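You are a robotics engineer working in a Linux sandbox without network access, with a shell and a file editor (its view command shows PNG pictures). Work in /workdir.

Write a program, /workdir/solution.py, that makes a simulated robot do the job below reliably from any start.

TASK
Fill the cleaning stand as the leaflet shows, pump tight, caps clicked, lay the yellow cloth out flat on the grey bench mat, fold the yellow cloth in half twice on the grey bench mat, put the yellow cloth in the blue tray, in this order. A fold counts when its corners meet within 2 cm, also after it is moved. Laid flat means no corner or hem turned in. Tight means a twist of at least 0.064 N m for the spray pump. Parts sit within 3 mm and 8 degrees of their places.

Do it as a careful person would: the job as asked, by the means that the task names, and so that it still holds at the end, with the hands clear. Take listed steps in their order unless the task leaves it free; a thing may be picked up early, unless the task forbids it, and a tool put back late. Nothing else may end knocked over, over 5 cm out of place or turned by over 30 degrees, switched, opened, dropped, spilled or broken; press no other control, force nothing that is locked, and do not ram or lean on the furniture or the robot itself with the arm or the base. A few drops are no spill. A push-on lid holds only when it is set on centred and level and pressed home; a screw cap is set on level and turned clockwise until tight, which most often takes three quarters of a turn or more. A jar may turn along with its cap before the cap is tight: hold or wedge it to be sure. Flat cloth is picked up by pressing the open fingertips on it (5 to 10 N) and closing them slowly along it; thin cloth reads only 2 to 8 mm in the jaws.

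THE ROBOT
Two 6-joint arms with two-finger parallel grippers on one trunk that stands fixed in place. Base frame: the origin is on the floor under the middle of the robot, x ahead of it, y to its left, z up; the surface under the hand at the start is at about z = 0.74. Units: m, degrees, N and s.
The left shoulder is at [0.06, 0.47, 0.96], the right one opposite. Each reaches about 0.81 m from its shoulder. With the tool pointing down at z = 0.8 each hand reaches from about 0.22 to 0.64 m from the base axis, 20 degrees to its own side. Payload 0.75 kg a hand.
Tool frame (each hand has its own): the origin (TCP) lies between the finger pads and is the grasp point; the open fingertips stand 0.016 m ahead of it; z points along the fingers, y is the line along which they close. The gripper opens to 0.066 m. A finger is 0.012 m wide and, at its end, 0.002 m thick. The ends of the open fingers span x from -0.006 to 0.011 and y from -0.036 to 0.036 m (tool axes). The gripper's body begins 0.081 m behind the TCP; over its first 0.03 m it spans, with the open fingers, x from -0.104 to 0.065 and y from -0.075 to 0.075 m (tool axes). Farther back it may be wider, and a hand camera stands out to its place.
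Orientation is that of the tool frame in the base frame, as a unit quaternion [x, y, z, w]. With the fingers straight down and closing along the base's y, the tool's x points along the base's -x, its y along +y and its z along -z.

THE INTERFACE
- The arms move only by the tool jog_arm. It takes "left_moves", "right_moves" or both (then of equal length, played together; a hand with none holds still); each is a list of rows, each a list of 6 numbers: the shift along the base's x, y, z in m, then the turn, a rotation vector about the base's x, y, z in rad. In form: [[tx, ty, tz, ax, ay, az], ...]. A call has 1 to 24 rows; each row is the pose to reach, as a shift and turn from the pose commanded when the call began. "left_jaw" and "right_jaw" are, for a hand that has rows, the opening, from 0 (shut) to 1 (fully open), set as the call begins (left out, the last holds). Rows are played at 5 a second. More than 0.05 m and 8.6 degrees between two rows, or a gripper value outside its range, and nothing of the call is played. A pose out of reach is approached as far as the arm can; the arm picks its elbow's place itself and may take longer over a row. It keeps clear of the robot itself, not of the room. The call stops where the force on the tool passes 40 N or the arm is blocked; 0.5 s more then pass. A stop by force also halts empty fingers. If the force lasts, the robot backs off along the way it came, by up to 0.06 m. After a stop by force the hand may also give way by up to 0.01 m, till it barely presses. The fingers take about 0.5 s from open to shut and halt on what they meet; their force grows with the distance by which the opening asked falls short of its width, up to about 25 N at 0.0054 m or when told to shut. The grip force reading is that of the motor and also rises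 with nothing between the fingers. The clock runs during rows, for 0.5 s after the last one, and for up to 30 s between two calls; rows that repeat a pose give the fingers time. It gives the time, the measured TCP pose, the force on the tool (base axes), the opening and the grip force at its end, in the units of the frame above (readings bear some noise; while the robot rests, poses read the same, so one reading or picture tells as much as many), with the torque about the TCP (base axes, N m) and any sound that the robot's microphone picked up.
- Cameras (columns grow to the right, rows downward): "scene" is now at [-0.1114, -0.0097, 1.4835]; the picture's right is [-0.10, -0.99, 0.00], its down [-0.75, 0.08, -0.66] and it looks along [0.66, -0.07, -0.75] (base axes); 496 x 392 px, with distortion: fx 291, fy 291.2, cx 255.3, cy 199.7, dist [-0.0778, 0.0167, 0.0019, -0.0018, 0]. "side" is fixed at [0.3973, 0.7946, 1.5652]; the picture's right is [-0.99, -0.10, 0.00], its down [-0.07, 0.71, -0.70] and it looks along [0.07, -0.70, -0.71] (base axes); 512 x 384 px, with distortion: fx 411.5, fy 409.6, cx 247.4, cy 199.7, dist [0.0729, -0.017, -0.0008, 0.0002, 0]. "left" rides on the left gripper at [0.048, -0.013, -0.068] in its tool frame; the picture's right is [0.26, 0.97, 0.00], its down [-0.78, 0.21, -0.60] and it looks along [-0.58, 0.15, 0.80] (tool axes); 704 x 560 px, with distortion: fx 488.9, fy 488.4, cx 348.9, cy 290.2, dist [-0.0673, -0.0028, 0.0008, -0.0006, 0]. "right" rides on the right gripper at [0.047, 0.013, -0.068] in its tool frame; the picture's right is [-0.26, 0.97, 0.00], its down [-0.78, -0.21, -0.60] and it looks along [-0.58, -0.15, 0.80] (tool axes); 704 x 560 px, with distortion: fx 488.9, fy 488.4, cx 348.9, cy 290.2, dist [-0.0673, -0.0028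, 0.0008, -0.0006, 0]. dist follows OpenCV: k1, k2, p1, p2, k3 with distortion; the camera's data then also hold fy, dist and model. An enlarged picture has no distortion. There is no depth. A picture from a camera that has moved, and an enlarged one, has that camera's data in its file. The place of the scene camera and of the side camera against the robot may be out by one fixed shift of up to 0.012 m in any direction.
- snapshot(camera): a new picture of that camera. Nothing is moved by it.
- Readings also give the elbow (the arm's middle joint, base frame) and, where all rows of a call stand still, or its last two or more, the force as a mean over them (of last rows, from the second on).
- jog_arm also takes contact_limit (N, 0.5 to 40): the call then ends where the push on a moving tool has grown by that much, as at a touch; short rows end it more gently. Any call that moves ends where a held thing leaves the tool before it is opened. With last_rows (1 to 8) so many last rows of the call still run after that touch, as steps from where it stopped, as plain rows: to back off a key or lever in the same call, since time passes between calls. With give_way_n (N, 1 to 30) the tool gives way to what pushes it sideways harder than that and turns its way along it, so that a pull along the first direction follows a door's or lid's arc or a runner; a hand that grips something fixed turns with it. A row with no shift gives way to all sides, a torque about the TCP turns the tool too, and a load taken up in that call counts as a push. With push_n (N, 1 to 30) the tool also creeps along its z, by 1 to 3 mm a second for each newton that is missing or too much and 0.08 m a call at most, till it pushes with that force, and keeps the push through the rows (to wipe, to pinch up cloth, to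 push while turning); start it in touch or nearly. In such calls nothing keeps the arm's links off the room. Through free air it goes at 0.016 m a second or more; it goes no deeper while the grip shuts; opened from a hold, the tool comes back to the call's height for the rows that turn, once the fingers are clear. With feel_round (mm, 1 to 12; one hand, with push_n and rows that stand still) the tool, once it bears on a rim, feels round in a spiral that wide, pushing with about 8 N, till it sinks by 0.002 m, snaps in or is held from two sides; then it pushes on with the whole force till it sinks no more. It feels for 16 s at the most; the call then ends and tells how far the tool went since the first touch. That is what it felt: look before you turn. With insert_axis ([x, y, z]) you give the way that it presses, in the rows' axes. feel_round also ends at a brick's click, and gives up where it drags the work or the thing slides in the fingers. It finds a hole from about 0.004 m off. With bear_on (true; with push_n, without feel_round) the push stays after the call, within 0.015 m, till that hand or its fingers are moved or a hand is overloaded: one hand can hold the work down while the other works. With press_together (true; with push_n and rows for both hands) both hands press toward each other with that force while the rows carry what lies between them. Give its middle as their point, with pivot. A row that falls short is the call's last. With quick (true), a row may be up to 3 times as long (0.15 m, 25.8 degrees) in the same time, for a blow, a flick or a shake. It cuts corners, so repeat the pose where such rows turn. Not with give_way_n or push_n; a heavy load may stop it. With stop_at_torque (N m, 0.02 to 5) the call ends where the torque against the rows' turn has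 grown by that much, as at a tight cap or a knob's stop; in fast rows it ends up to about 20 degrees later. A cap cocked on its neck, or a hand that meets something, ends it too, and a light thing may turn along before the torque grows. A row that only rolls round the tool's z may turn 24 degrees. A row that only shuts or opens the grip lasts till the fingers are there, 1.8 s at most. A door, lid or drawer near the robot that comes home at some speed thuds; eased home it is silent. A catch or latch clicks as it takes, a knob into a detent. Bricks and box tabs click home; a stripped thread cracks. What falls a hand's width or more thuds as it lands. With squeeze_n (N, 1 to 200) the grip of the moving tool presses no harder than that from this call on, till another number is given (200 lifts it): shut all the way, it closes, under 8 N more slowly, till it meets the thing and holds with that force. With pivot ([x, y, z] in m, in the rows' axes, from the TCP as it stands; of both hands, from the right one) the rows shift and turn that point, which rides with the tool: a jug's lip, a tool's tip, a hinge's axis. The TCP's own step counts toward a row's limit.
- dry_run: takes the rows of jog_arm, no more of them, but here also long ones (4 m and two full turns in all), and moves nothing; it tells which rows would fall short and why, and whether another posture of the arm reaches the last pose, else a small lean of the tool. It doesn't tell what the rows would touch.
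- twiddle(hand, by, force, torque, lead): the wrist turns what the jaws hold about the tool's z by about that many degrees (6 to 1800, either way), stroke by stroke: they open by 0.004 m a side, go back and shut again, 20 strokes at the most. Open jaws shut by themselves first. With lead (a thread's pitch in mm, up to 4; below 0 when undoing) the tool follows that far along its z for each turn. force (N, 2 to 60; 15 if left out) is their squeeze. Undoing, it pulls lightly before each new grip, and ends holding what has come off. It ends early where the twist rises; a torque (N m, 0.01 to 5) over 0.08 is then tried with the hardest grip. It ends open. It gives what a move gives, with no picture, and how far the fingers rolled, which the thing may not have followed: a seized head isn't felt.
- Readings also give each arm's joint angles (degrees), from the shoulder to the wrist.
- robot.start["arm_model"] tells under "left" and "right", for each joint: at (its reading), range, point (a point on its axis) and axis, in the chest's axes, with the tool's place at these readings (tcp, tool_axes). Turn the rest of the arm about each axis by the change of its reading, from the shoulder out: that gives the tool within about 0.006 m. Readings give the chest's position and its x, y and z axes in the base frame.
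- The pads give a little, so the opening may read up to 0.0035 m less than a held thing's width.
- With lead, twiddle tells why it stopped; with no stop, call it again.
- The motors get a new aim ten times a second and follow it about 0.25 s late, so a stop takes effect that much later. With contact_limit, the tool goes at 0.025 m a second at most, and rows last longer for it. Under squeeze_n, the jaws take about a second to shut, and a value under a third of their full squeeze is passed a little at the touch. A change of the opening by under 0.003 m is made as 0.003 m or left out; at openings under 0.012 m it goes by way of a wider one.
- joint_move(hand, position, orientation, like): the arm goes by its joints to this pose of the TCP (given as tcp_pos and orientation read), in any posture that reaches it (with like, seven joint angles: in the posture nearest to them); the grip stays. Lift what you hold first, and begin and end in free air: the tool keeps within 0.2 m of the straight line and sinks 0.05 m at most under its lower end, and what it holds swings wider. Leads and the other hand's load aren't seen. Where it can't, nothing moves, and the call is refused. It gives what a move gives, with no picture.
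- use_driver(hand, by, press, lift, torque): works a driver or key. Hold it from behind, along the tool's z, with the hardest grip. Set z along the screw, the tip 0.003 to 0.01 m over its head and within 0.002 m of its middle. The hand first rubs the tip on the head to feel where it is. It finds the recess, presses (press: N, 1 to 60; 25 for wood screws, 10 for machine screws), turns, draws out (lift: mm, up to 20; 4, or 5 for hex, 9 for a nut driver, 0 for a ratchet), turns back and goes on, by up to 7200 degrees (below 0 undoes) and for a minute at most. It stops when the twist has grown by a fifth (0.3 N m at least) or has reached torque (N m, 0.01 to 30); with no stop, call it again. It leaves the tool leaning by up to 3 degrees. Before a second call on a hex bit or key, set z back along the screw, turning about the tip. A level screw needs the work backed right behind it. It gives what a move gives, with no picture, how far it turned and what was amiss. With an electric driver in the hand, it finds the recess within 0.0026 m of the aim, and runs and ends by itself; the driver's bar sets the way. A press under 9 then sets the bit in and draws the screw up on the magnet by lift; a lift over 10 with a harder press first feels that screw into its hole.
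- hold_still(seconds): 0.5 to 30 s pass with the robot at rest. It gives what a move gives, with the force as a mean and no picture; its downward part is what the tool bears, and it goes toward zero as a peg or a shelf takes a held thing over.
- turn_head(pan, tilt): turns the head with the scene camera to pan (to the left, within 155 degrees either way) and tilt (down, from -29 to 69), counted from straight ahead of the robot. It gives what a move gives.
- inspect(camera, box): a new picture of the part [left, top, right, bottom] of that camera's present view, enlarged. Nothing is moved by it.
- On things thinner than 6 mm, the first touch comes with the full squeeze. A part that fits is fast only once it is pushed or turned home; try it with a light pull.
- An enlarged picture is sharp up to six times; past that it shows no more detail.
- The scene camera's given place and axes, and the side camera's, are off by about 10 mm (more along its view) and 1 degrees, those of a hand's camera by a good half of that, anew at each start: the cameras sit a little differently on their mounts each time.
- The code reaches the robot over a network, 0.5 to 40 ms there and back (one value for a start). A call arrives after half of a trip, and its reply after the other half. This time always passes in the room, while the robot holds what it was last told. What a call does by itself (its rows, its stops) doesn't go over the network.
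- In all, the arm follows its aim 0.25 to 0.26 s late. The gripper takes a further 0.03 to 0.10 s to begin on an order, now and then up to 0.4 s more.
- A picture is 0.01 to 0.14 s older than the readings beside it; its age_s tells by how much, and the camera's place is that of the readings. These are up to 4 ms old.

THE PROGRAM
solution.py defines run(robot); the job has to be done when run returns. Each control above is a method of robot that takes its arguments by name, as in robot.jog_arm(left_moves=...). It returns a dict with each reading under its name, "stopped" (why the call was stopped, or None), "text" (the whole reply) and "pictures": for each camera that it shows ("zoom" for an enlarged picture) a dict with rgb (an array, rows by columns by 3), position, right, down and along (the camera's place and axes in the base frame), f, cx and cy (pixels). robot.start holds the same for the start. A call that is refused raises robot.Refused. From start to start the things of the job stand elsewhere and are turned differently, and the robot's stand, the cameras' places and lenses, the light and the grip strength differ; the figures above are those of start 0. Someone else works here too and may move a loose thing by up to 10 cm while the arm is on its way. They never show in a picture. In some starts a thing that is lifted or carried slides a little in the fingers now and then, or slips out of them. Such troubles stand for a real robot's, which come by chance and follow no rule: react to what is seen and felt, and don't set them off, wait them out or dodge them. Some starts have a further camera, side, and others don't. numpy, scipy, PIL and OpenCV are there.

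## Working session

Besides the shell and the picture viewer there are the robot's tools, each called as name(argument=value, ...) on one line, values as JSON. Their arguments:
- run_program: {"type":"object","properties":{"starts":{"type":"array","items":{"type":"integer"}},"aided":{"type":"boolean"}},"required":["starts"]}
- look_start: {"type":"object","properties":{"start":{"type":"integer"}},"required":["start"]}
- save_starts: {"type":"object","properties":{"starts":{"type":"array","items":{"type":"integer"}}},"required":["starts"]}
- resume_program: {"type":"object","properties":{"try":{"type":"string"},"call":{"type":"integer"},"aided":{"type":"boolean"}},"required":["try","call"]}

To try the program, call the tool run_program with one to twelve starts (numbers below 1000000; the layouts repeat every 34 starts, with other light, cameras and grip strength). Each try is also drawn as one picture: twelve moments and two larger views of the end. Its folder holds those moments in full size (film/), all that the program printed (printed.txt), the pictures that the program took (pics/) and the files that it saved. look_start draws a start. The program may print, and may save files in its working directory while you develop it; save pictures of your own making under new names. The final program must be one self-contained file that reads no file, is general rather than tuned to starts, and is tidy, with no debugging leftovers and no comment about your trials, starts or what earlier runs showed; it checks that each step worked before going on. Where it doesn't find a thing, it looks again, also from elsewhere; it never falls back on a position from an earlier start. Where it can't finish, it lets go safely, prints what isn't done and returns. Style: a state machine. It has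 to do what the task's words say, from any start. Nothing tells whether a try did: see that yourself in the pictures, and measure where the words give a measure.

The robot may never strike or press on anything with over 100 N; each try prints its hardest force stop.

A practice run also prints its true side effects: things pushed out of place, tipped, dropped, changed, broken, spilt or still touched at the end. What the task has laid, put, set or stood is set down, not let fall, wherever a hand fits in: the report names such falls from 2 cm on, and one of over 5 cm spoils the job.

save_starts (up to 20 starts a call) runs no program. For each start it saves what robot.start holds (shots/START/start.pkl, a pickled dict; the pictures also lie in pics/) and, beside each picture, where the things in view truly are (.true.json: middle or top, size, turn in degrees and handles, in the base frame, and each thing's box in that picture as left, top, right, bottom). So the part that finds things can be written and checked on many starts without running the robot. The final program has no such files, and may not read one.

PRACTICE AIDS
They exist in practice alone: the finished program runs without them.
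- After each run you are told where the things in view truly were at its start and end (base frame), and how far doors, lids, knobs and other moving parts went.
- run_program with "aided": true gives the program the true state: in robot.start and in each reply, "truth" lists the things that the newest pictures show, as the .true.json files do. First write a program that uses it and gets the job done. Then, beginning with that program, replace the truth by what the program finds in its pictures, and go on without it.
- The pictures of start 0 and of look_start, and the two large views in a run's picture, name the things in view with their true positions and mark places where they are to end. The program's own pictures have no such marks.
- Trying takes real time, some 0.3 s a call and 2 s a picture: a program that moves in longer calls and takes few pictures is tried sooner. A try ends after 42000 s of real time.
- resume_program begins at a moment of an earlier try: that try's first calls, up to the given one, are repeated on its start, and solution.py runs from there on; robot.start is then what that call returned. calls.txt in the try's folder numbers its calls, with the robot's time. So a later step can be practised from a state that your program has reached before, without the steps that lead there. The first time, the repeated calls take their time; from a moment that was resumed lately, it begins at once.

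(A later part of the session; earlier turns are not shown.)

```bash
cd /workdir; sed -n 300,500p parts/p85_cloth.py
```

```text
            if 0.12 < gap < 0.33 and turning < 125 * DEG:
                run = min(outline.run_between(*pair), outline.run_between(*pair[::-1]))
                ease = 1 - 0.15 * turning - (pair[0].place[0] + pair[1].place[0]) / 2 + place[0]
                like_hem = 0.5 * gap + np.exp(-((run - CLOTH_SIDE) / 0.07) ** 2)
                pairs.append((trust[pair[0]] * trust[pair[1]] * ease * like_hem, pair))
        return singles + sorted(pairs, key=lambda option: -option[0])[:30]

    def open_up(self, outline, boldness):
        """Do the likeliest thing to get the cloth flat; with more boldness, unlikelier things get their turn.

        A cloth that stays small, however often it is hung up, is stuck in itself.
        """
        area, place = outline.area / CLOTH_SIDE ** 2, self.work_place()
        if area > self.best_area + 0.05:
            self.best_area, self.vain_hangs = area, 0
        stuck = self.vain_hangs >= (2 if area < 0.62 else 6)
        options = [(worth * np.exp(boldness * self.chance.normal()), corners)
                   for worth, corners in self.choices(outline, place, stuck)]
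        for worth, corners in sorted(options, key=lambda option: -option[0]):
            try:
                pinches, waypoints = (self.plan_hang(place, *corners) if len(corners) == 2 else
                                      cheapest(self.plan_drag, [(hand, place, *corners, stuck) for hand in HANDS]))
            except Trouble:
                continue
            note("  ACTION", worth, [(c.place[:2], c.quality) for c in corners], "stuck", stuck)
            self.take_spots(outline, corners, pinches)
            self.sweep(waypoints)
            if len(corners) == 2:
                self.vain_hangs += 1
                way = self.lay_out(pinches, place, turning_to_square(*corners), not all(map(self.is_spent, corners)))
            else:
                way, self.best_area = -AHEAD, 0.0
            self.last_held = [self.tip(hand).p + way * BITE for hand in self.holding]
            self.let_go(way)
            return
        raise Trouble("no corner of the cloth is within reach")

    def take_spots(self, outline, corners, pinches):
        """Pinch the cloth where the hands' cameras find these corners of its outline, which may stand up from the table."""
        for (hand, near), corner in zip(self.peek(pinches).items(), corners):
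            tip = corner.place + corner.inward * 0.006
            seen = near.height_on_ray(outline.view.pose.p, tip)
            if seen is None:
                raise Trouble("the cloth is not where it was")
            pinches[hand].shift(seen - tip)
        self.take(pinches)

    def plan_drag(self, hand, place, corner, stuck):
        """One hand draws a corner to the near left of the work place; a stuck cloth is hung up on the way."""
        if stuck:
            return self.plan_trail(hand, place, Pinch(corner.place, corner.inward, self.chance.uniform(0.02, 0.03)), 15)
        goal, pinches = place + TRAIL[-1], {hand: Pinch(corner.place, corner.inward, 0.044)}
        turning = np.clip(wrap(bearing(corner.place - goal) - bearing(corner.inward)), -70 * DEG, 70 * DEG)
        cost, spot = self.plan_pinches(pinches, 90, {hand: (goal, turning)}), pinches[hand].spot
        rise = 0.03 + 0.12 * ramp(unit(goal - spot) @ corner.inward, 0, 0.7)
        return cost, pinches, [self.posed(pinches, {hand: spot + (goal - spot) * share + UP * z}, turning * share)
                               for share, z in ((0.2, rise), (0.6, rise), (1, 0))]

    def plan_trail(self, hand, place, pinch, most_skew):
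        """One hand hangs the cloth up by this pinch, turns it across the trail, and lays it down along that."""
        turning = wrap(2 * (bearing(TRAIL[1] - TRAIL[-1]) - bearing(pinch.inward)) + np.pi) / 2
        cost = self.plan_pinches({hand: pinch}, most_skew, {hand: (place + TRAIL[-1], turning)})
        risen = at_height(pinch.spot + (place + TRAIL[0] - pinch.spot) * 0.2, TABLE + 0.3)
        return cost, {hand: pinch}, [self.posed({hand: pinch}, {hand: tip}, turning * share)
                                     for tip, share in zip([risen, *(place + TRAIL)], (0, 0.5, 1, 1, 1))]

    def plan_hang(self, place, *pair):
        """Both hands lift a corner each, and bring them side by side over the work place."""
        turning, along = turning_to_square(*pair), unit(pair[0].place - pair[1].place)
        pinches = {}
        for hand, corner in zip(HANDS, pair):
            hem = corner.edges[np.argmax(corner.edges @ along * -SIDE[hand])]
            inward = np.cross(hem, UP) * np.sign(np.cross(hem, UP) @ corner.inward)
            pinches[hand] = Pinch(corner.place + (corner.inward @ hem) * hem * BESIDE * 1.4, inward, BITE)
        self.plan_pinches(pinches, 90, {hand: (place + LEFT * SIDE[hand] * 0.135, turning) for hand in HANDS})
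        start, gap = (pinches["left"].spot + pinches["right"].spot) / 2, length(pinches["left"].spot - pinches["right"].spot)
        waypoints = []
        for share, z in ((0, 0.12), (0.3, 0.2), (0.65, 0.27), (1, HANGING + 0.055)):
            middle, half = start + (place + AHEAD * 0.15 - start) * share + UP * z, (gap - max(gap - 0.19, 0) * share) / 2
            tips = {hand: middle + rot_z(turning * share) @ along * SIDE[hand] * half for hand in HANDS}
            waypoints.append(self.posed(pinches, tips, turning * share))
        self.plan_lay_away(pinches, place, half, turning)
        return pinches, waypoints

    def level_with(self, pinches, place, half, turning, ahead, z):
        """Tool poses for a hem that hangs square to the work place."""
        return self.posed(pinches, {hand: place + [ahead, SIDE[hand] * half, z] for hand in HANDS}, turning)

    def plan_lay_toward(self, pinches, place, half, turning):
        """The way on which the hanging cloth is laid down toward the robot, from as far ahead as there is room."""
        for ahead in np.arange(0.36, 0.265, -0.005):
            swept = patch(place + [0.26, -CLOTH_SIDE / 2, 0.01], AHEAD * (ahead - 0.26), LEFT * CLOTH_SIDE)
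            if ahead < 0.285 or self.bench.room(swept, ["cloth", "tray"]).min() > 0.006:
                end = min(BITE, np.clip(NEAREST_HEM + BITE - place[0], ahead - 0.28, ahead - 0.262))
                spots = [(ahead, HANGING + 0.03)] + laying_line(ahead, end, HANGING)
                with suppress(Trouble):
                    return [self.level_with(pinches, place, half, turning, *spot) for spot in spots]
        raise Trouble("there is no room to lay the cloth out")

    def plan_lay_away(self, pinches, place, half, turning):
        """The way on which the hanging cloth is laid down away from the robot, as far as the hands get."""
        spots = [(0.04, HANGING + 0.055)] + laying_line(0.04, -HANGING - 0.005, HANGING)
        for most in np.arange(HANGING + 0.005, 0.1, -0.025):
            with suppress(Trouble):
                return [self.level_with(pinches, place, half, turning, min(-back, most), z) for back, z in spots[::-1]][::-1]
        raise Trouble("there is no room to lay the cloth out")

    def half_gap(self):
        return length(self.tip("left").p - self.tip("right").p) / 2

    def pull_taut(self, pinches, place, turning):
        """Take the hands apart till the cloth holds them back; returns whether it did within one side's length."""
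        lags = []
        for half in np.arange(self.half_gap() + 0.007, CLOTH_SIDE / 2 + 0.007, 0.007):
            self.sweep([self.level_with(pinches, place, half, turning, 0.15, HANGING + 0.055)])
            lags.append(half - self.half_gap())
            note("  stretch", half * 2e3, self.half_gap() * 2e3)
            if lags[-1] > min(min(lags) + 0.003, 0.006):
                return True
        return False

    def lay_out(self, pinches, place, turning, fresh):
        """Pull the held hem taut and lay the cloth down; returns the way in which it was laid.

        Only a sewn hem that points at the robot is laid toward it. Anything else is laid away from it, so that the corners
        that have hung free come to hand. Corners that prove to be opposite are not laid side by side at all.
        """
        taut = self.pull_taut(pinches, place, turning)
        probe("hang")
        if not taut:
            self.cell.grip({"left": 0.04}, 2)
            self.holding = ["right"]
            self.park(["left"])
            self.sweep([self.posed({"right": pinches["right"]}, {"right": tip}, turning) for tip in place + TRAIL])
            return -AHEAD
        half, waypoints = self.half_gap() - 0.001, None
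        sewn = fresh and half > 0.121 and all(self.cell.arms[hand].width < 0.0061 for hand in HANDS)
        if sewn and rot_z(turning)[0] @ (pinches["left"].inward + pinches["right"].inward) > 0:
            with suppress(Trouble):
                waypoints = self.plan_lay_toward(pinches, place, half, turning)
        way, waypoints = (-AHEAD, waypoints) if waypoints else (AHEAD, self.plan_lay_away(pinches, place, half, turning))
        note("  lay", way[0], sewn, [(w["left"] * TIP).p[0] - place[0] for w in (waypoints[0], waypoints[-1])])
        self.sweep(waypoints[:1], 0.025)
        self.cell.grip(dict.fromkeys(HANDS, 0), 3)
        self.sweep(waypoints[1:], 0.015)
        probe("laid")
        return way


# ---------------------------------------------------------------- folding the cloth and putting it away

# For a fold of so many layers: the bite, how far from the corner it is taken, and how far outside the hem the finger starts.
FOLD_PINCH = {1: (BITE, BESIDE, 0.008), 2: (0.048, 0.024, 0.005)}
LEVEL_RUN = {1: 0.028, 2: 0.005}  # the held side comes down at 45 degrees, and is drawn level for this last stretch
HIGHEST_HOLD, FLAP_LEAN = 0.145, 10 * DEG
# How far each hand aims past the lying corner: along the held side, and in the way of the fold. The second fold takes more
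# length from the outer layer than from the inner one, so the first one leaves the upper layer a little ahead.
AIM_PAST = {1: {"left": (0.01, -0.001), "right": (0.0125, 0.009)}, 2: dict.fromkeys(HANDS, (0.003, 0.005))}
# The hanging cloth is drawn along while its hem comes down, so that this is not turned under: how far, and how high.
HALF_LAY = [(-0.012, HANGING + 0.01), (0.03, HANGING - 0.002), (0.06, HANGING - 0.014), (0.1, HANGING - 0.04), (0.19, 0.12)]
STRIP_MISSES = np.array([[10, -12, 0], [-8, 0, 0], [10, 12, 0]]) * MM
STACK_LENGTH, STACK_BITE = 0.143, 0.052


def folding_way(ends, layers):
    """The way in which the held side goes to meet these ends: to the right for the first fold, ahead for the second."""
    return np.cross(UP, unit(ends[1] - ends[0])) * (-1 if layers == 1 else 1)


class Folder(Spreader):
    """Folds the flat cloth corner to corner, and lays the folded cloth in the tray."""

    def __init__(self, bench):
        super().__init__(bench)
        self.open_sides, self.corner_lost = [-LEFT, AHEAD], False

    def near_pinches(self, quad, layers, ends=None):
        """Pinches for both hands by the corners of the quad's near side."""
        along, (bite, beside, gap) = unit(quad[1] - quad[0]), FOLD_PINCH[layers]
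        pinches = {hand: Pinch(corner + along * SIDE[hand] * beside, np.cross(UP, along), bite, layers, gap)
                   for hand, corner in zip(HANDS, quad)}
        self.plan_pinches(pinches, 15, ends)
        for hand, pinch in pinches.items():
            pinch.beside = SIDE[hand] * beside
        return pinches

    def strip_places(self):
        """The corners of strips that the first fold may leave, pointing ahead, the handiest first."""
        places, near, tray = [], self.near_edge(), self.bench.things["tray"]
        for x, y, skew in itertools.product({near, max(near, 0.28), max(near, 0.295)}, np.arange(-0.2, 0.01, 0.01),
                                            np.arange(-24, 1, 6) * DEG):
            ahead, left = heading(skew) * CLOTH_SIDE, heading(skew + np.pi / 2) * CLOTH_SIDE / 2
            corner = np.array([x + left[0] / 2, y, TABLE]) - left / 2
            covered = patch(corner - 0.1 * left, ahead, 1.4 * left)
            if tray.distance(covered + UP * 0.01).min() > 0.003:
                cost = self.crowding(covered) + 4 * abs(y + 0.08) + 0.8 * abs(skew) - 20 * x
                places.append((cost, corner + np.array([left, 0 * left, ahead, ahead + left])))
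        return [quad for _, quad in sorted(places, key=lambda place: place[0])]

    def half_lay(self, pinches, ends, turning):
        """The way on which the cloth is hung up, turned, and laid down sideways to its middle from these ends on."""
```

```bash
cd /workdir; cat parts/p80_outline.py; cat /tmp/v9.py; cat /tmp/v8.py; cat /tmp/v6.py
```

```text
# ---------------------------------------------------------------- seeing the cloth

CLOTH_SIDE, LAYER = 0.30, 0.004
HEM_FOOT, LAYER_RISE = 0.002, 0.0058  # the height of the lowest hem's lower edge, and what each layer adds to the top
OUTLINE_STEP = 0.002


def yellow_pixels(view):
    """The pixels that have the cloth's colour, or the paler one of its sheen."""
    redness, blueness, bright = np.moveaxis(tones(view), -1, 0)
    hue = (redness > -0.15) & (redness < 0.075 - 0.25 * blueness)
    sheen = cv2.erode((hue & (blueness < -0.2) & (bright > -0.4)).astype(np.uint8), np.ones((3, 3)))
    return cv2.morphologyEx(sheen | hue & (blueness < -0.4) & (bright > -1.8), cv2.MORPH_OPEN, np.ones((3, 3)))


def largest_patch(mask):
    count, labels, stats, _ = cv2.connectedComponentsWithStats(mask)
    if count < 2 or stats[1:, cv2.CC_STAT_AREA].max() < 300:
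        raise Trouble("the cloth is not in sight")
    return labels == 1 + stats[1:, cv2.CC_STAT_AREA].argmax()


def cloth_mask(view):
    return ndimage.binary_fill_holes(largest_patch(yellow_pixels(view)))


class Corner:
    """A corner of the cloth's outline: where it is, the ways along its two edges, and how like a sewn corner it is."""

    def __init__(self, points, shown, index):
        self.index, self.place = index, points[index]
        near, far = (points.take(index + np.array([steps, -steps]), 0, mode="wrap") for steps in (5, 22))
        self.edges = unit(far - near)
        self.inward = unit(np.cross(UP, self.edges[0] - self.edges[1]))
        tip_angle, angle = angle_between(*(near - self.place)), angle_between(*(far - self.place))
        self.quality = ramp(tip_angle, 140 * DEG, 100 * DEG) * ramp(angle, 135 * DEG, 100 * DEG)
        self.sharpness = ramp(angle, 80 * DEG, 50 * DEG)
        self.quality *= shown.take(index + np.arange(-10, 11), mode="wrap").all()


class Outline:
    """The cloth's outline, anticlockwise, as one picture shows it if the cloth lies so many layers high."""

    def __init__(self, view, layers=1):
        self.view, self.mask = view, cloth_mask(view)
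        contours = cv2.findContours(self.mask.astype(np.uint8), cv2.RETR_EXTERNAL, cv2.CHAIN_APPROX_NONE)[0]
        pixels = ndimage.gaussian_filter1d(max(contours, key=len)[:, 0].astype(float), 1.2, 0, mode="wrap")
        foot = view.on_level(pixels, TABLE + HEM_FOOT)
        pixels, foot = (own[::int(np.sign(area_of(foot)))] for own in (pixels, foot))
        slope = (outward_normals(foot, 6) * (foot - view.pose.p)).sum(1) / (view.pose.p[2] - TABLE)
        points = view.on_level(pixels, TABLE + HEM_FOOT + ramp(slope, -0.1, 0.1) * (layers * LAYER_RISE - HEM_FOOT))
        run = np.r_[0, np.cumsum(length(np.diff(points[:, :2], axis=0)))]
        self.points = np.array([np.interp(np.arange(0, run[-1], OUTLINE_STEP), run, axis) for axis in points.T]).T
        pixels, clear = view.project(self.points), ndimage.distance_transform_cdt(~view.hidden)
        off_robot = view.pick(clear, pixels) * view.pixel_size(self.points) > 0.003
        self.shown = view.shows(pixels, 3) & (off_robot | ~view.hidden.any())
        self.points[:, 2] = TABLE + layers * LAYER
        self.layers, self.area, self.normals = layers, area_of(self.points), outward_normals(self.points, 3)
        bend = sum(self.bends(steps) for steps in (4, 8, 14)) / 3
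        peaks = np.flatnonzero((bend == ndimage.maximum_filter1d(bend, 25, mode="wrap")) & (bend > 35 * DEG))
        self.corners = [Corner(self.points, self.shown, index) for index in peaks]

    def bends(self, steps):
        """How far the outline turns left at each point, taken over so many steps either way."""
        before, after = self.points - np.roll(self.points, steps, 0), np.roll(self.points, -steps, 0) - self.points
        return np.arctan2(np.cross(before, after)[:, 2], (before * after).sum(1))

    def run_between(self, first, second):
        """The length of the outline from one corner on to the other."""
        return (second.index - first.index) % len(self.points) * OUTLINE_STEP

    def quad(self):
        """The four outermost points: near left, near right, far right, far left."""
        skew = cv2.minAreaRect(self.points[:, :2].astype(np.float32))[2]
        skew = ((skew + 45) % 90 - 45) * DEG
        return np.array([self.points[(self.points @ heading(skew + way * DEG)).argmax()] for way in (135, 225, 315, 45)])

    def hem_offset(self, corner, outward, along, reach, extent):
        """How far outside a corner its outermost hem runs, and how far along that way it first shows; or None."""
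        off, run = (self.points - corner) @ outward, (self.points - corner) @ along
        on_hem = self.shown & (self.normals @ outward > 0.85) & (np.abs(off) < reach) & (-reach < run) & (run < extent)
        first = run[on_hem].min(initial=extent)
        on_hem &= run < first + 0.01 + 0.01 * self.layers
        return (np.quantile(off[on_hem], 0.8), max(first, 0)) if on_hem.sum() >= 4 else None

    def length_from(self, corner, way, aside):
        """How far from a corner the opposite edge lies, a little to that side; or None."""
        run, off = (self.points - corner) @ way, (self.points - corner) @ aside
        on_edge = self.shown & (self.normals @ way > 0.7) & (np.abs(off - 0.035) < 0.025) & (run > 0.1)
        return np.median(run[on_edge]) if on_edge.sum() >= 3 else None

    def height_on_ray(self, eye, point):
        """Where the ray from another eye to a point of the table first meets this picture's cloth, from below; or None."""
        ray = point + np.outer(np.arange(0, 0.07, 0.002), (eye - point) / (eye - point)[2])
        pixels = self.view.project(ray)
        meets = self.view.pick(self.mask, pixels) & self.view.shows(pixels)
        return ray[meets.argmax()] if meets.any() else None


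def corner_near(outlines, place, inward, reach, least_quality=0.15):
    """Where the outlines have a corner that opens that way, within reach of the place; or None."""
    found = [corner.place for outline in outlines for corner in outline.corners
             if corner.quality > least_quality and length(corner.place - place) < reach and corner.inward @ inward > 0.8]
    return np.mean(found, 0) if found else None


def square_corners(outlines, guesses, inwards, reach, extent):
    """Square corners where most outlines show their hems, and how many hems do; a pair of corners keeps its distance."""
    own, along = np.eye(len(guesses)), unit(guesses[-1] - guesses[0])[:2]
    ties = np.r_[np.kron(0.01 * own, np.eye(2)), np.kron(np.diff(own, axis=0), [0.4 * along, 0.08 * along[::-1] * [1, -1]])]
    corners, hems = guesses, []
    for span in (reach, min(reach, 0.012)):
        hems = []
        for k, outline, side in itertools.product(range(len(own)), outlines, (-1, 1)):
            outward, way = rot_z(side * 135 * DEG) @ inwards[k], rot_z(side * 45 * DEG) @ inwards[k]
            hem = outline.hem_offset(corners[k], outward, way, span, extent + span - 0.012)
            if hem:
                hems.append(np.r_[np.kron(own[k], outward[:2]), hem[0]] / (1 + hem[1] / 0.02))
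        rows = np.array([*np.pad(ties, [(0, 0), (0, 1)]), *hems])
        shifts = least_squares(lambda x: rows @ np.r_[x, -1] / MM, np.zeros(2 * len(own)), loss="soft_l1", f_scale=1.5).x
        corners = corners + np.pad(shifts.reshape(-1, 2), [(0, 0), (0, 1)])
    return corners, len(hems)


def hem_gap(view, corner, way, layers):
    """How far apart the layers' corners lie, by a picture from the side; way leads along the hems to that corner.

    Each hem shows as a dark band that ends at its corner. A top layer that lies to one side makes the pile look too high
    or too low.
    """
    step = 0.0005
    run, rise = np.arange(-0.052, 0.025, step), np.arange(-0.012, 0.06, step)
    pixels = view.project(at_height(corner, TABLE) + run[:, None, None] * way + rise[:, None] * UP)
    cloth, light = largest_patch(view.pick(yellow_pixels(view), pixels)), sample(tones(view)[..., 2], pixels)
    level, upright = (ndimage.uniform_filter1d(np.roll(light, -2, axis) - np.roll(light, 2, axis), 3, 1 - axis)
                      for axis in (1, 0))
    edges = level * np.roll(cloth, 2, 1) * ((np.abs(upright) < 1.45 * level) | (run < -0.05)[:, None])
    start = view.shows(pixels)[:, rise < 0.035].all(1).argmax()
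    top = follow_edge(edges[start:, 2:-2], np.sum(rise < 0.045))
    if not top:
        return np.inf
    foot = np.where(cloth.any(1), cloth.argmax(1), len(rise))
    lowest_end = start + np.argmax(foot[start + 4:] - foot[start:-4] > 5) + 3
    farthest = np.flatnonzero(cloth[:, :max(top[-1], foot[start] + 40)].any(1))[-1]
    along = (farthest - min(start + len(top), lowest_end)) * step + 0.001
    pile = (min(top) + 2 - foot[max(lowest_end - 16, start)]) * step
    note("  hems", (farthest - start - len(top)) * step * 1e3, (farthest - lowest_end) * step * 1e3, pile * 1e3)
    return np.hypot(along, 2 * max(abs(pile - layers * LAYER_RISE) - 0.004, 0))


def follow_edge(edges, highest):
    """The heights, column by column, of the highest edge that begins in the first columns, as far as it stays strong."""
    first = edges[:6, :highest].mean(0)
    peaks = np.flatnonzero((first > 0.13) & (first == ndimage.maximum_filter1d(first, 7)))
    heights, strengths = list(peaks[-1:]), list(first[peaks[-1:]])
    for column in edges[1:] if heights else []:
        height = np.clip(heights[-1], 1, len(column) - 2)
        height += column[height - 1:height + 2].argmax() - 1
        if column[height] < max(0.06, 0.4 * np.median(strengths[-20:])):
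            break
        heights.append(height)
        strengths.append(column[height])
    while len(heights) > 1 and heights[-1] < heights[-2]:
        heights.pop()
    return heights


def sides_of(quad):
    """The lengths of the near, right, far and left side."""
    return length(np.roll(quad, -1, 0) - quad)


def area_of(points):
    """The area inside a closed line; below zero where it runs clockwise."""
    return np.cross(points, np.roll(points, -1, 0))[:, 2].sum() / 2


def outward_normals(points, steps):
    return unit(np.cross(np.roll(points, -steps, 0) - np.roll(points, steps, 0), UP))
from t_ev import *
for d in sorted(glob.glob('/workdir/runs/043_start*')):
    E=events(d); R=None
    for k,e in enumerate(E):
        if e['tag']!='stack up': continue
        R=R or Run(d.split('/')[-1]); j=[x for x in E[:k] if x['tag']=='judge'][-1]; o=np.argsort(j['C'][:,2]); dn=E[k+1]; rel=E[k+2]; j2=[x for x in E[k:] if x['tag']=='judge'][0]
        dg=unit(at_height(j['C'].mean(0)-R.T[j['n']]['yellow cloth']['centre'],0)); dg2=unit(at_height(j2['C'].mean(0)-R.T[j2['n']]['yellow cloth']['centre'],0))
        f=lambda x,g:(x['C'][o[1:]]-x['C'][o[0]])@g*1e3
        tip=dn['tips']['right'][0]
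        mids=[(np.array(R.T[n]['yellow cloth']['centre'])@dg2-j2['C'].mean(0)@dg2)*1e3 for n in range(e['n'],j2['n']) if R.L[n][0]=='jog_arm'][:7]
        print(d.split('start')[-1],'diag TIO before',f(j,dg),'released',f(rel,dg2),'patted',f(j2,dg2),'| down: c-tip',(dn['C'][o]-tip)@dg2*1e3,'z',(dn['C'][o,2]-TABLE)*1e3,'tipz %.0f'%((tip[2]-TABLE)*1e3),'| after c-tip',(rel['C'][o]-tip)@dg2*1e3,'w %.1f'%(dn['w']['right']*1e3))
from t_ev import *
for run in sys.argv[1:]:
  for d in sorted(glob.glob(f'/workdir/runs/{run}_start*')):
    E=events(d); ly=[]
    for k,e in enumerate(E):
        if e['tag']=='corners': ly=[]; c=e
        if e['tag']=='lying': ly.append(e)
        if e['tag']=='folded': f=e
        if e['tag']=='judge' and ly:
            C=e['C']; o=np.argsort(C[:,2]); ends=f['ends']; way=np.cross(UP,unit(ends[1]-ends[0])); a=(C[o]-C[o[0]])@way*1e3
            bias=np.array(ly[-1]['data'][:3])@way-max(ly[-1]['C'][o[:2]]@way)
            print(d.split('/')[-1].replace('_start',' ').ljust(8),'lying',[round(l['data'][3]*1e3,1) for l in ly],'tip-T',[round(float((l['tips']['right'][0]-l['C'][o[1]])@way*1e3)) for l in ly+[f]],'endbias %.1f'%(bias*1e3),'TIO',a[1:],'O-T %.0f mid-T %.0f'%(a[3]-a[1],(a[3]+a[2])/2-a[1]),'w',np.array(list(f['w'].values()))*1e3); ly=[]
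from t_vf import *
np.set_printoptions(precision=0,suppress=True,linewidth=240)
last=[]; sol.note=lambda *a:last.append(np.array(a[1:]))
ims=[];lab=[]
for s in samples(sys.argv[1:]):
    if s.get('layers')!=4: continue
    C=s['C']; way=s['way']; side=np.cross(UP,way); v,c=s['view'],s['corner']; del last[:]
    g=hem_gap(v,c,way,4)*1e3; tray=C[0,2]>0.7455
    print(s['name'].ljust(8),'tray' if tray else '    ','z',(C[:,2]-TABLE)*1e3,'along',(C-C[0])@way*1e3,'lat',(C-C[0])@side*1e3,'true %.1f read %.1f'%(spread(C),g),last and last[0])
    U,V=np.meshgrid(np.arange(-55,25,0.25),np.arange(50,-10,-0.25)); im=sample(bgr(v),v.project(at_height(c,TABLE)+U[...,None]*way*MM+V[...,None]*UP*MM))
    if tray: ims.append(im); lab.append('%s s%.0f g%.0f'%(s['name'],spread(C),g))
cv2.imwrite('/tmp/m.png',mont(ims,4,360,lab))
```

```bash
cd /workdir/dev; PYTHONPATH=.:$PYTHONPATH python3 /tmp/v9.py; PYTHONPATH=.:$PYTHONPATH python3 /tmp/v8.py 043
```

```text
207 diag TIO before [ 2.  7. -1.] released [ 9. 13.  7.] patted [ 9. 14.  7.] | down: c-tip [ 7.  5.  7. -0.] z [33. 41. 62. 63.] tipz 28 | after c-tip [38. 47. 51. 44.] w 9.0
229 diag TIO before [  2.  -5. -12.] released [ 9.  8. -4.] patted [ 9.  8. -2.] | down: c-tip [7. 7. 7. 1.] z [32. 43. 62. 62.] tipz 29 | after c-tip [41. 50. 48. 37.] w 8.0
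260 diag TIO before [ 6. 10.  3.] released [ 9. 12.  7.] patted [ 8. 12.  6.] | down: c-tip [ 1.  1.  1. -5.] z [33. 35. 42. 61.] tipz 29 | after c-tip [32. 40. 43. 39.] w 8.3
262 diag TIO before [ 3.  7. -6.] released [ 3.  3. -9.] patted [ 3.  2. -9.] | down: c-tip [ 0. -0. -0. -5.] z [30. 38. 48. 62.] tipz 29 | after c-tip [40. 43. 42. 31.] w 8.2
262 diag TIO before [5. 7. 2.] released [12. 16. 10.] patted [11. 15.  9.] | down: c-tip [ 1.  1. -0. -5.] z [31. 43. 63. 62.] tipz 29 | after c-tip [30. 42. 46. 40.] w 7.4
262 diag TIO before [ 4. 11.  4.] released [ 8. 13.  7.] patted [ 8. 14.  8.] | down: c-tip [ 0. -0. -1. -5.] z [30. 40. 50. 64.] tipz 29 | after c-tip [29. 37. 43. 37.] w 7.6
266 diag TIO before [ 5.  4. -5.] released [11. 12.  5.] patted [11. 11.  5.] | down: c-tip [7. 7. 8. 2.] z [32. 35. 60. 58.] tipz 27 | after c-tip [38. 49. 49. 42.] w 8.1
267 diag TIO before [10. 16.  4.] released [11. 19.  9.] patted [11. 19.  8.] | down: c-tip [ 2.  1.  2. -4.] z [28. 34. 46. 63.] tipz 29 | after c-tip [31. 41. 49. 40.] w 7.8
270 diag TIO before [ 0.  6. -5.] released [ 4.  6. -7.] patted [ 3.  7. -5.] | down: c-tip [ 4.  4.  4. -2.] z [34. 39. 64. 62.] tipz 30 | after c-tip [41. 44. 47. 34.] w 8.2
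271 diag TIO before [3. 8. 2.] released [10. 13.  6.] patted [10. 14.  7.] | down: c-tip [ 4.  3.  4. -2.] z [32. 41. 59. 64.] tipz 31 | after c-tip [35. 45. 49. 42.] w 8.2
278 diag TIO before [ 3.  6. -4.] released [7. 9. 1.] patted [8. 9. 2.] | down: c-tip [ 3.  2.  1. -3.] z [34. 45. 62. 62.] tipz 32 | after c-tip [40. 46. 48. 40.] w 8.3
043 207  lying [np.float64(147.0), np.float64(143.1)] tip-T [-47, -42, -42] endbias -2.3 TIO [ 7.  9. -7.] O-T -13 mid-T -5 w [11.  4.]
043 229  lying [np.float64(142.9)] tip-T [-47, -47] endbias -1.1 TIO [ -0.  -1. -14.] O-T -14 mid-T -7 w [10.  6.]
043 260  lying [np.float64(138.4)] tip-T [-35, -35] endbias 6.0 TIO [ 6. 12. -9.] O-T -14 mid-T -4 w [8. 6.]
043 260  lying [np.float64(148.4), np.float64(139.6)] tip-T [-38, -31, -31] endbias 4.3 TIO [ 9. 19.  5.] O-T -4 mid-T 3 w [11.  7.]
043 262  lying [np.float64(148.5), np.float64(143.2)] tip-T [-40, -32, -32] endbias 3.5 TIO [ 6.  9. -7.] O-T -13 mid-T -5 w [10.  8.]
043 262  lying [np.float64(151.2), np.float64(138.7)] tip-T [-42, -33, -33] endbias 1.9 TIO [ 8. 22.  7.] O-T -0 mid-T 7 w [6. 7.]
043 262  lying [np.float64(148.4), np.float64(141.5)] tip-T [-39, -31, -31] endbias 3.7 TIO [ 8. 13.  0.] O-T -8 mid-T -1 w [ 9. 10.]
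043 262  lying [np.float64(148.6), np.float64(140.0)] tip-T [-39, -32, -32] endbias 4.4 TIO [ 7. 15.  2.] O-T -5 mid-T 2 w [10.  7.]
043 266  lying [np.float64(149.4), np.float64(138.8)] tip-T [-48, -41, -41] endbias -4.4 TIO [ 6. 18.  2.] O-T -4 mid-T 4 w [6. 6.]
043 266  lying [np.float64(145.2)] tip-T [-44, -44] endbias -2.8 TIO [11. 12.  0.] O-T -10 mid-T -4 w [8. 7.]
043 267  lying [np.float64(150.0), np.float64(138.0)] tip-T [-40, -31, -31] endbias 2.9 TIO [ 4. 14.  0.] O-T -3 mid-T 3 w [6. 6.]
043 270  lying [np.float64(149.9), np.float64(142.1)] tip-T [-44, -36, -36] endbias 0.9 TIO [ 6. 10. -4.] O-T -11 mid-T -4 w [ 6. 10.]
043 271  lying [np.float64(149.4), np.float64(140.6)] tip-T [-44, -34, -34] endbias -0.7 TIO [ 6. 15. -2.] O-T -8 mid-T 1 w [7. 4.]
043 271  lying [np.float64(147.7), np.float64(142.9)] tip-T [-44, -39, -39] endbias -1.0 TIO [ 7. 11.  0.] O-T -7 mid-T -1 w [9. 6.]
043 278  lying [np.float64(143.2)] tip-T [-38, -38] endbias 2.9 TIO [ 6. 12. -1.] O-T -7 mid-T -1 w [10.  6.]
```

```bash
cd /workdir/dev; cat e_probe.py; cat e_common.py; cat t_ev.py
```

```text
def cloth_truth(tag):
    t=TAP.truth.get('yellow cloth')
    if not t: return
    C=np.array(t['own_corners']); D=length(C[:,None]-C[None])
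    note('  TRUE',tag,'open',t['lies_open'],'top',t['top_z'],(C*1e3).ravel().round().astype(int),'d01 12 23 30 02 13',(D[[0,1,2,3,0,1],[1,2,3,0,2,3]]*1e3).round().astype(int))
def probe(tag,name=None):
    c,b=JOB.cell,JOB.bench
    if tag=='survey':
        v=np.r_[c.calibration.values,c.calibration.rise]; note('  rise',v[30]*1e3); pickle.dump(v,open('cal.pkl','wb')); save(b)
        note('  found',[(n[-6:],((t.point(t.shape.height/2)-TAP.truth[n]['centre'])*1e3).round(1).tolist()) for n,t in b.things.items() if n in TAP.truth and n in PARTS],'missing',set(PARTS)-set(b.things))
    elif tag=='error':
        if not isinstance(name,Trouble): note('BUG',traceback.format_exc()[-600:])
    elif tag=='twist':
        T=TAP.last['left_wrist_torque']; a=c.arms['left']; lag=(a.aim-a.q)[5]/DEG
        c.view('scene',b.things['spray bottle'].point(0.06),0.07); p,bo=TAP.truth.get('spray pump'),TAP.truth.get('spray bottle')
        if p and bo: note('  TRUE twist Tz',T[2],'lag %.2f'%lag,'pump',p['yaw'],'bottle',bo['yaw'],'rel',(p['yaw']-bo['yaw']+180)%360-180,'z',p['centre'][2],bo['centre'][2],'tilt',p['tilt'],bo['tilt'])
    elif tag=='mounted':
        save(b)
        if TAP.truth: note('  TRUE',name,tru(name),tru(MOUNTS[name][0]))
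    else:
        F=JOB.folder; ev=dict(tag=tag,n=TAP.n,folds=JOB.folds_made,tips={h:(F.tip(h).p,F.tip(h).R) for h in HANDS},w={h:a.width for h,a in c.arms.items()})
        if tag=='folded': ev.update(ends=name[1],flap={h:(p.flap,p.beside) for h,p in name[0].items()})
        elif name is not None: ev['data']=np.array(name)
        if tag=='judge': save(b)
        elif tag=='released':
            for h in HANDS:
                if length(c.arms[h].pose.p-PARKED[h].p)>0.05: c.view(h)
        elif tag in ('folded','stack up','stack down','hang') and TAP.truth:
            tips=[a.pose.p for h,a in c.arms.items() if h in F.holding]
            pts=np.array(tips+[np.array(p) for p in TAP.truth['yellow cloth']['own_corners']]+[at_height(p,TABLE) for p in tips])
            c.view('scene',pts,0.05)
        t=TAP.truth.get('yellow cloth') if TAP.truth else None
        if t: ev['C']=np.array(t['own_corners'])
        if tag in ('judge','laid','hang','stack up','stack down'): cloth_truth(tag)
        pickle.dump(ev,open('events.pkl','ab'))
import os
S=int(os.getcwd().split('start')[-1])
def rep(c,h,tag='',goal=None):
    a=c.arms[h]; m=(goal or a.pose).offset_to(a.pose)
    note(tag,'p',a.pose.p*1e3,'err',m[:3]*1e3,m[3:]/DEG,'lag',(a.aim-a.q)/DEG,'F',TAP.last.get(h+'_contact_force'),'T',TAP.last.get(h+'_wrist_torque'),'w',a.width)
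def begin(robot):
    c=Cell(robot); b=Bench(c)
    for h in HANDS: c.anchor(h,PARKED[h])
    b.survey(); v=c.calibration.values
    note('cal',v[:6]/DEG,v[6:9]/MM,v[12:18]/DEG,v[18:21]/MM,v[24:27]/MM,v[27:]/DEG)
    pickle.dump(v,open('cal.pkl','wb')); save(b)
    for n,t in b.things.items():
        if n in robot.truth and n in PARTS: note('found',n,(t.point(t.shape.height/2)-robot.truth[n]['centre'])*1e3)
    note('missing',set(PARTS)-set(b.things))
    return c,b
def save(b):
    os.makedirs('state',exist_ok=True)
    pickle.dump(dict(things={n:(t.pose.p,t.pose.R) for n,t in b.things.items()},mounted=b.mounted,mat=b.mat,heap=b.heap,cal=b.cell.calibration.values),open('state/%04d.pkl'%TAP.n,'wb'))
def shape_of(n): return PARTS[n].shape if n in PARTS else FIXTURES[n][0] if n in FIXTURES else POST if n=='post' else LEAFLET
def restore(b,f):
    d=pickle.load(open(f,'rb')); b.things={n:Thing(shape_of(n),Pose(*v)) for n,v in d['things'].items()}; b.mounted=d['mounted']; b.mat=d['mat']; b.heap=d['heap']
    if b.cell: b.cell.calibration.values[:]=d['cal']
def tru(n):
    t=TAP.truth.get(n); return t and (t['centre'],t['tilt'],t['yaw'],t['foot_top_z'])
"""fold geometry from events.pkl: t_ev.py RUN.."""
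import sys,glob,pickle
from dv import *
np.set_printoptions(precision=0,suppress=True,linewidth=240)
def events(d):
    try: f=open(d+'/events.pkl','rb')
    except OSError: return []
    E=[]
    while True:
        try: E.append(pickle.load(f))
        except EOFError: return E
def folds(run):
    for d in sorted(glob.glob(f'/workdir/runs/{run}_start*')):
        cur=None
        for e in events(d):
            if e['tag']=='corners': cur=dict(dir=d.split('/')[-1],corners=e,ends=[],layers=e['folds'])
            elif cur is not None:
                if e['tag']=='ends': cur['ends'].append(e)
                else: cur[e['tag']]=e
                if e['tag']=='judge':
                    if 'folded' in cur: yield cur
                    cur=None
def spread(C): return length((C[:,None]-C[None])[...,:2]).max()*1e3
if __name__=='__main__':
  FF=[r for run in sys.argv[1:] for r in folds(run)]
  for r in FF:
    if r['layers']!=1: continue
    c0,cf,cj=r['corners']['C'],r['folded']['C'],r['judge']['C']; seen=r['corners']['data']
    H=[int(length((c0-c)[:,:2]).argmin()) for c in seen]; rest=[i for i in range(4) if i not in H]; Ly=[rest[int(length(c0[rest]-c0[i]).argmin())] for i in H]
    bias=seen-c0[H]; bias[:,2]=0; ends=r['folded']['ends']; al=unit(ends[1]-ends[0]); way=np.cross(al,UP); F=np.array([al,way])*1e3
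    f=lambda v:(v@F.T).ravel(); T=np.array([r['folded']['tips'][h][0] for h in HANDS]); fl=np.array([r['folded']['flap'][h] for h in HANDS])*1e3
    rel=(cj[H]-T+bias)@F.T; rel[:,0]+=fl[:,1]; rel[:,1]-=fl[:,0]
    st=''.join('HS'[int(r['taken']['C'][i][2]-r['taken']['tips'][h][0][2]>0.012)] for h,i in zip(HANDS,H))
    print(r['dir'][9:],r['judge']['n'],st,'F1 top-ly',f(cj[H]-cj[Ly]),'d',length((cj[H]-cj[Ly])[:,:2])*1e3,'sighterr',f(ends-r['ends'][-1]['C'][Ly]-bias),'lymv',f(r['ends'][-1]['C'][Ly]-r['ends'][0]['C'][Ly]),f(cf[Ly]-r['ends'][-1]['C'][Ly]),f(cj[Ly]-cf[Ly]),'c-tip',rel.ravel(),'flap',fl[:,0],'z',cj[H,2]*1e3-740)
  for r in FF:
    if r['layers']!=2: continue
    c0,cf,cj=r['corners']['C'],r['folded']['C'],r['judge']['C']; seen=r['corners']['data'][1]
    o=np.argsort(length((c0-seen)[:,:2])); O,I=sorted(o[:2],key=lambda i:c0[i,2]); B,T=sorted(o[2:],key=lambda i:c0[i,2])
    ends=r['folded']['ends']; al=unit(ends[1]-ends[0]); way=np.cross(UP,al); F=np.array([way,al])*1e3; f=lambda v:F@v
    bias=f(seen)-np.array([min(f(c0[O])[0],f(c0[I])[0]),max(f(c0[O])[1],f(c0[I])[1])]); cl=r['ends'][-1]['C']
    serr=f(ends[1])-bias-np.maximum(f(cl[B]),f(cl[T])); tip=r['folded']['tips']['right'][0]; fl=np.array(r['folded']['flap']['right'])*1e3
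    print(r['dir'][9:],r['judge']['n'],'F2 I-O0',f(c0[I]-c0[O]),'T-B0',f(c0[T]-c0[B]),'w',np.array(list(r['taken']['w'].values()))*1e3,'bias',bias,'sighterr',serr,'Bmv',f(cl[B]-r['ends'][0]['C'][B]),f(cf[B]-cl[B]),f(cj[B]-cf[B]),'after-B: T',f(cj[T]-cj[B]),'I',f(cj[I]-cj[B]),'O',f(cj[O]-cj[B]),'I,O-tip-flap',f(cj[I]-tip)+bias-[fl[0],-fl[1]],f(cj[O]-tip)+bias-[fl[0],-fl[1]],'max %.0f'%spread(cj))
```

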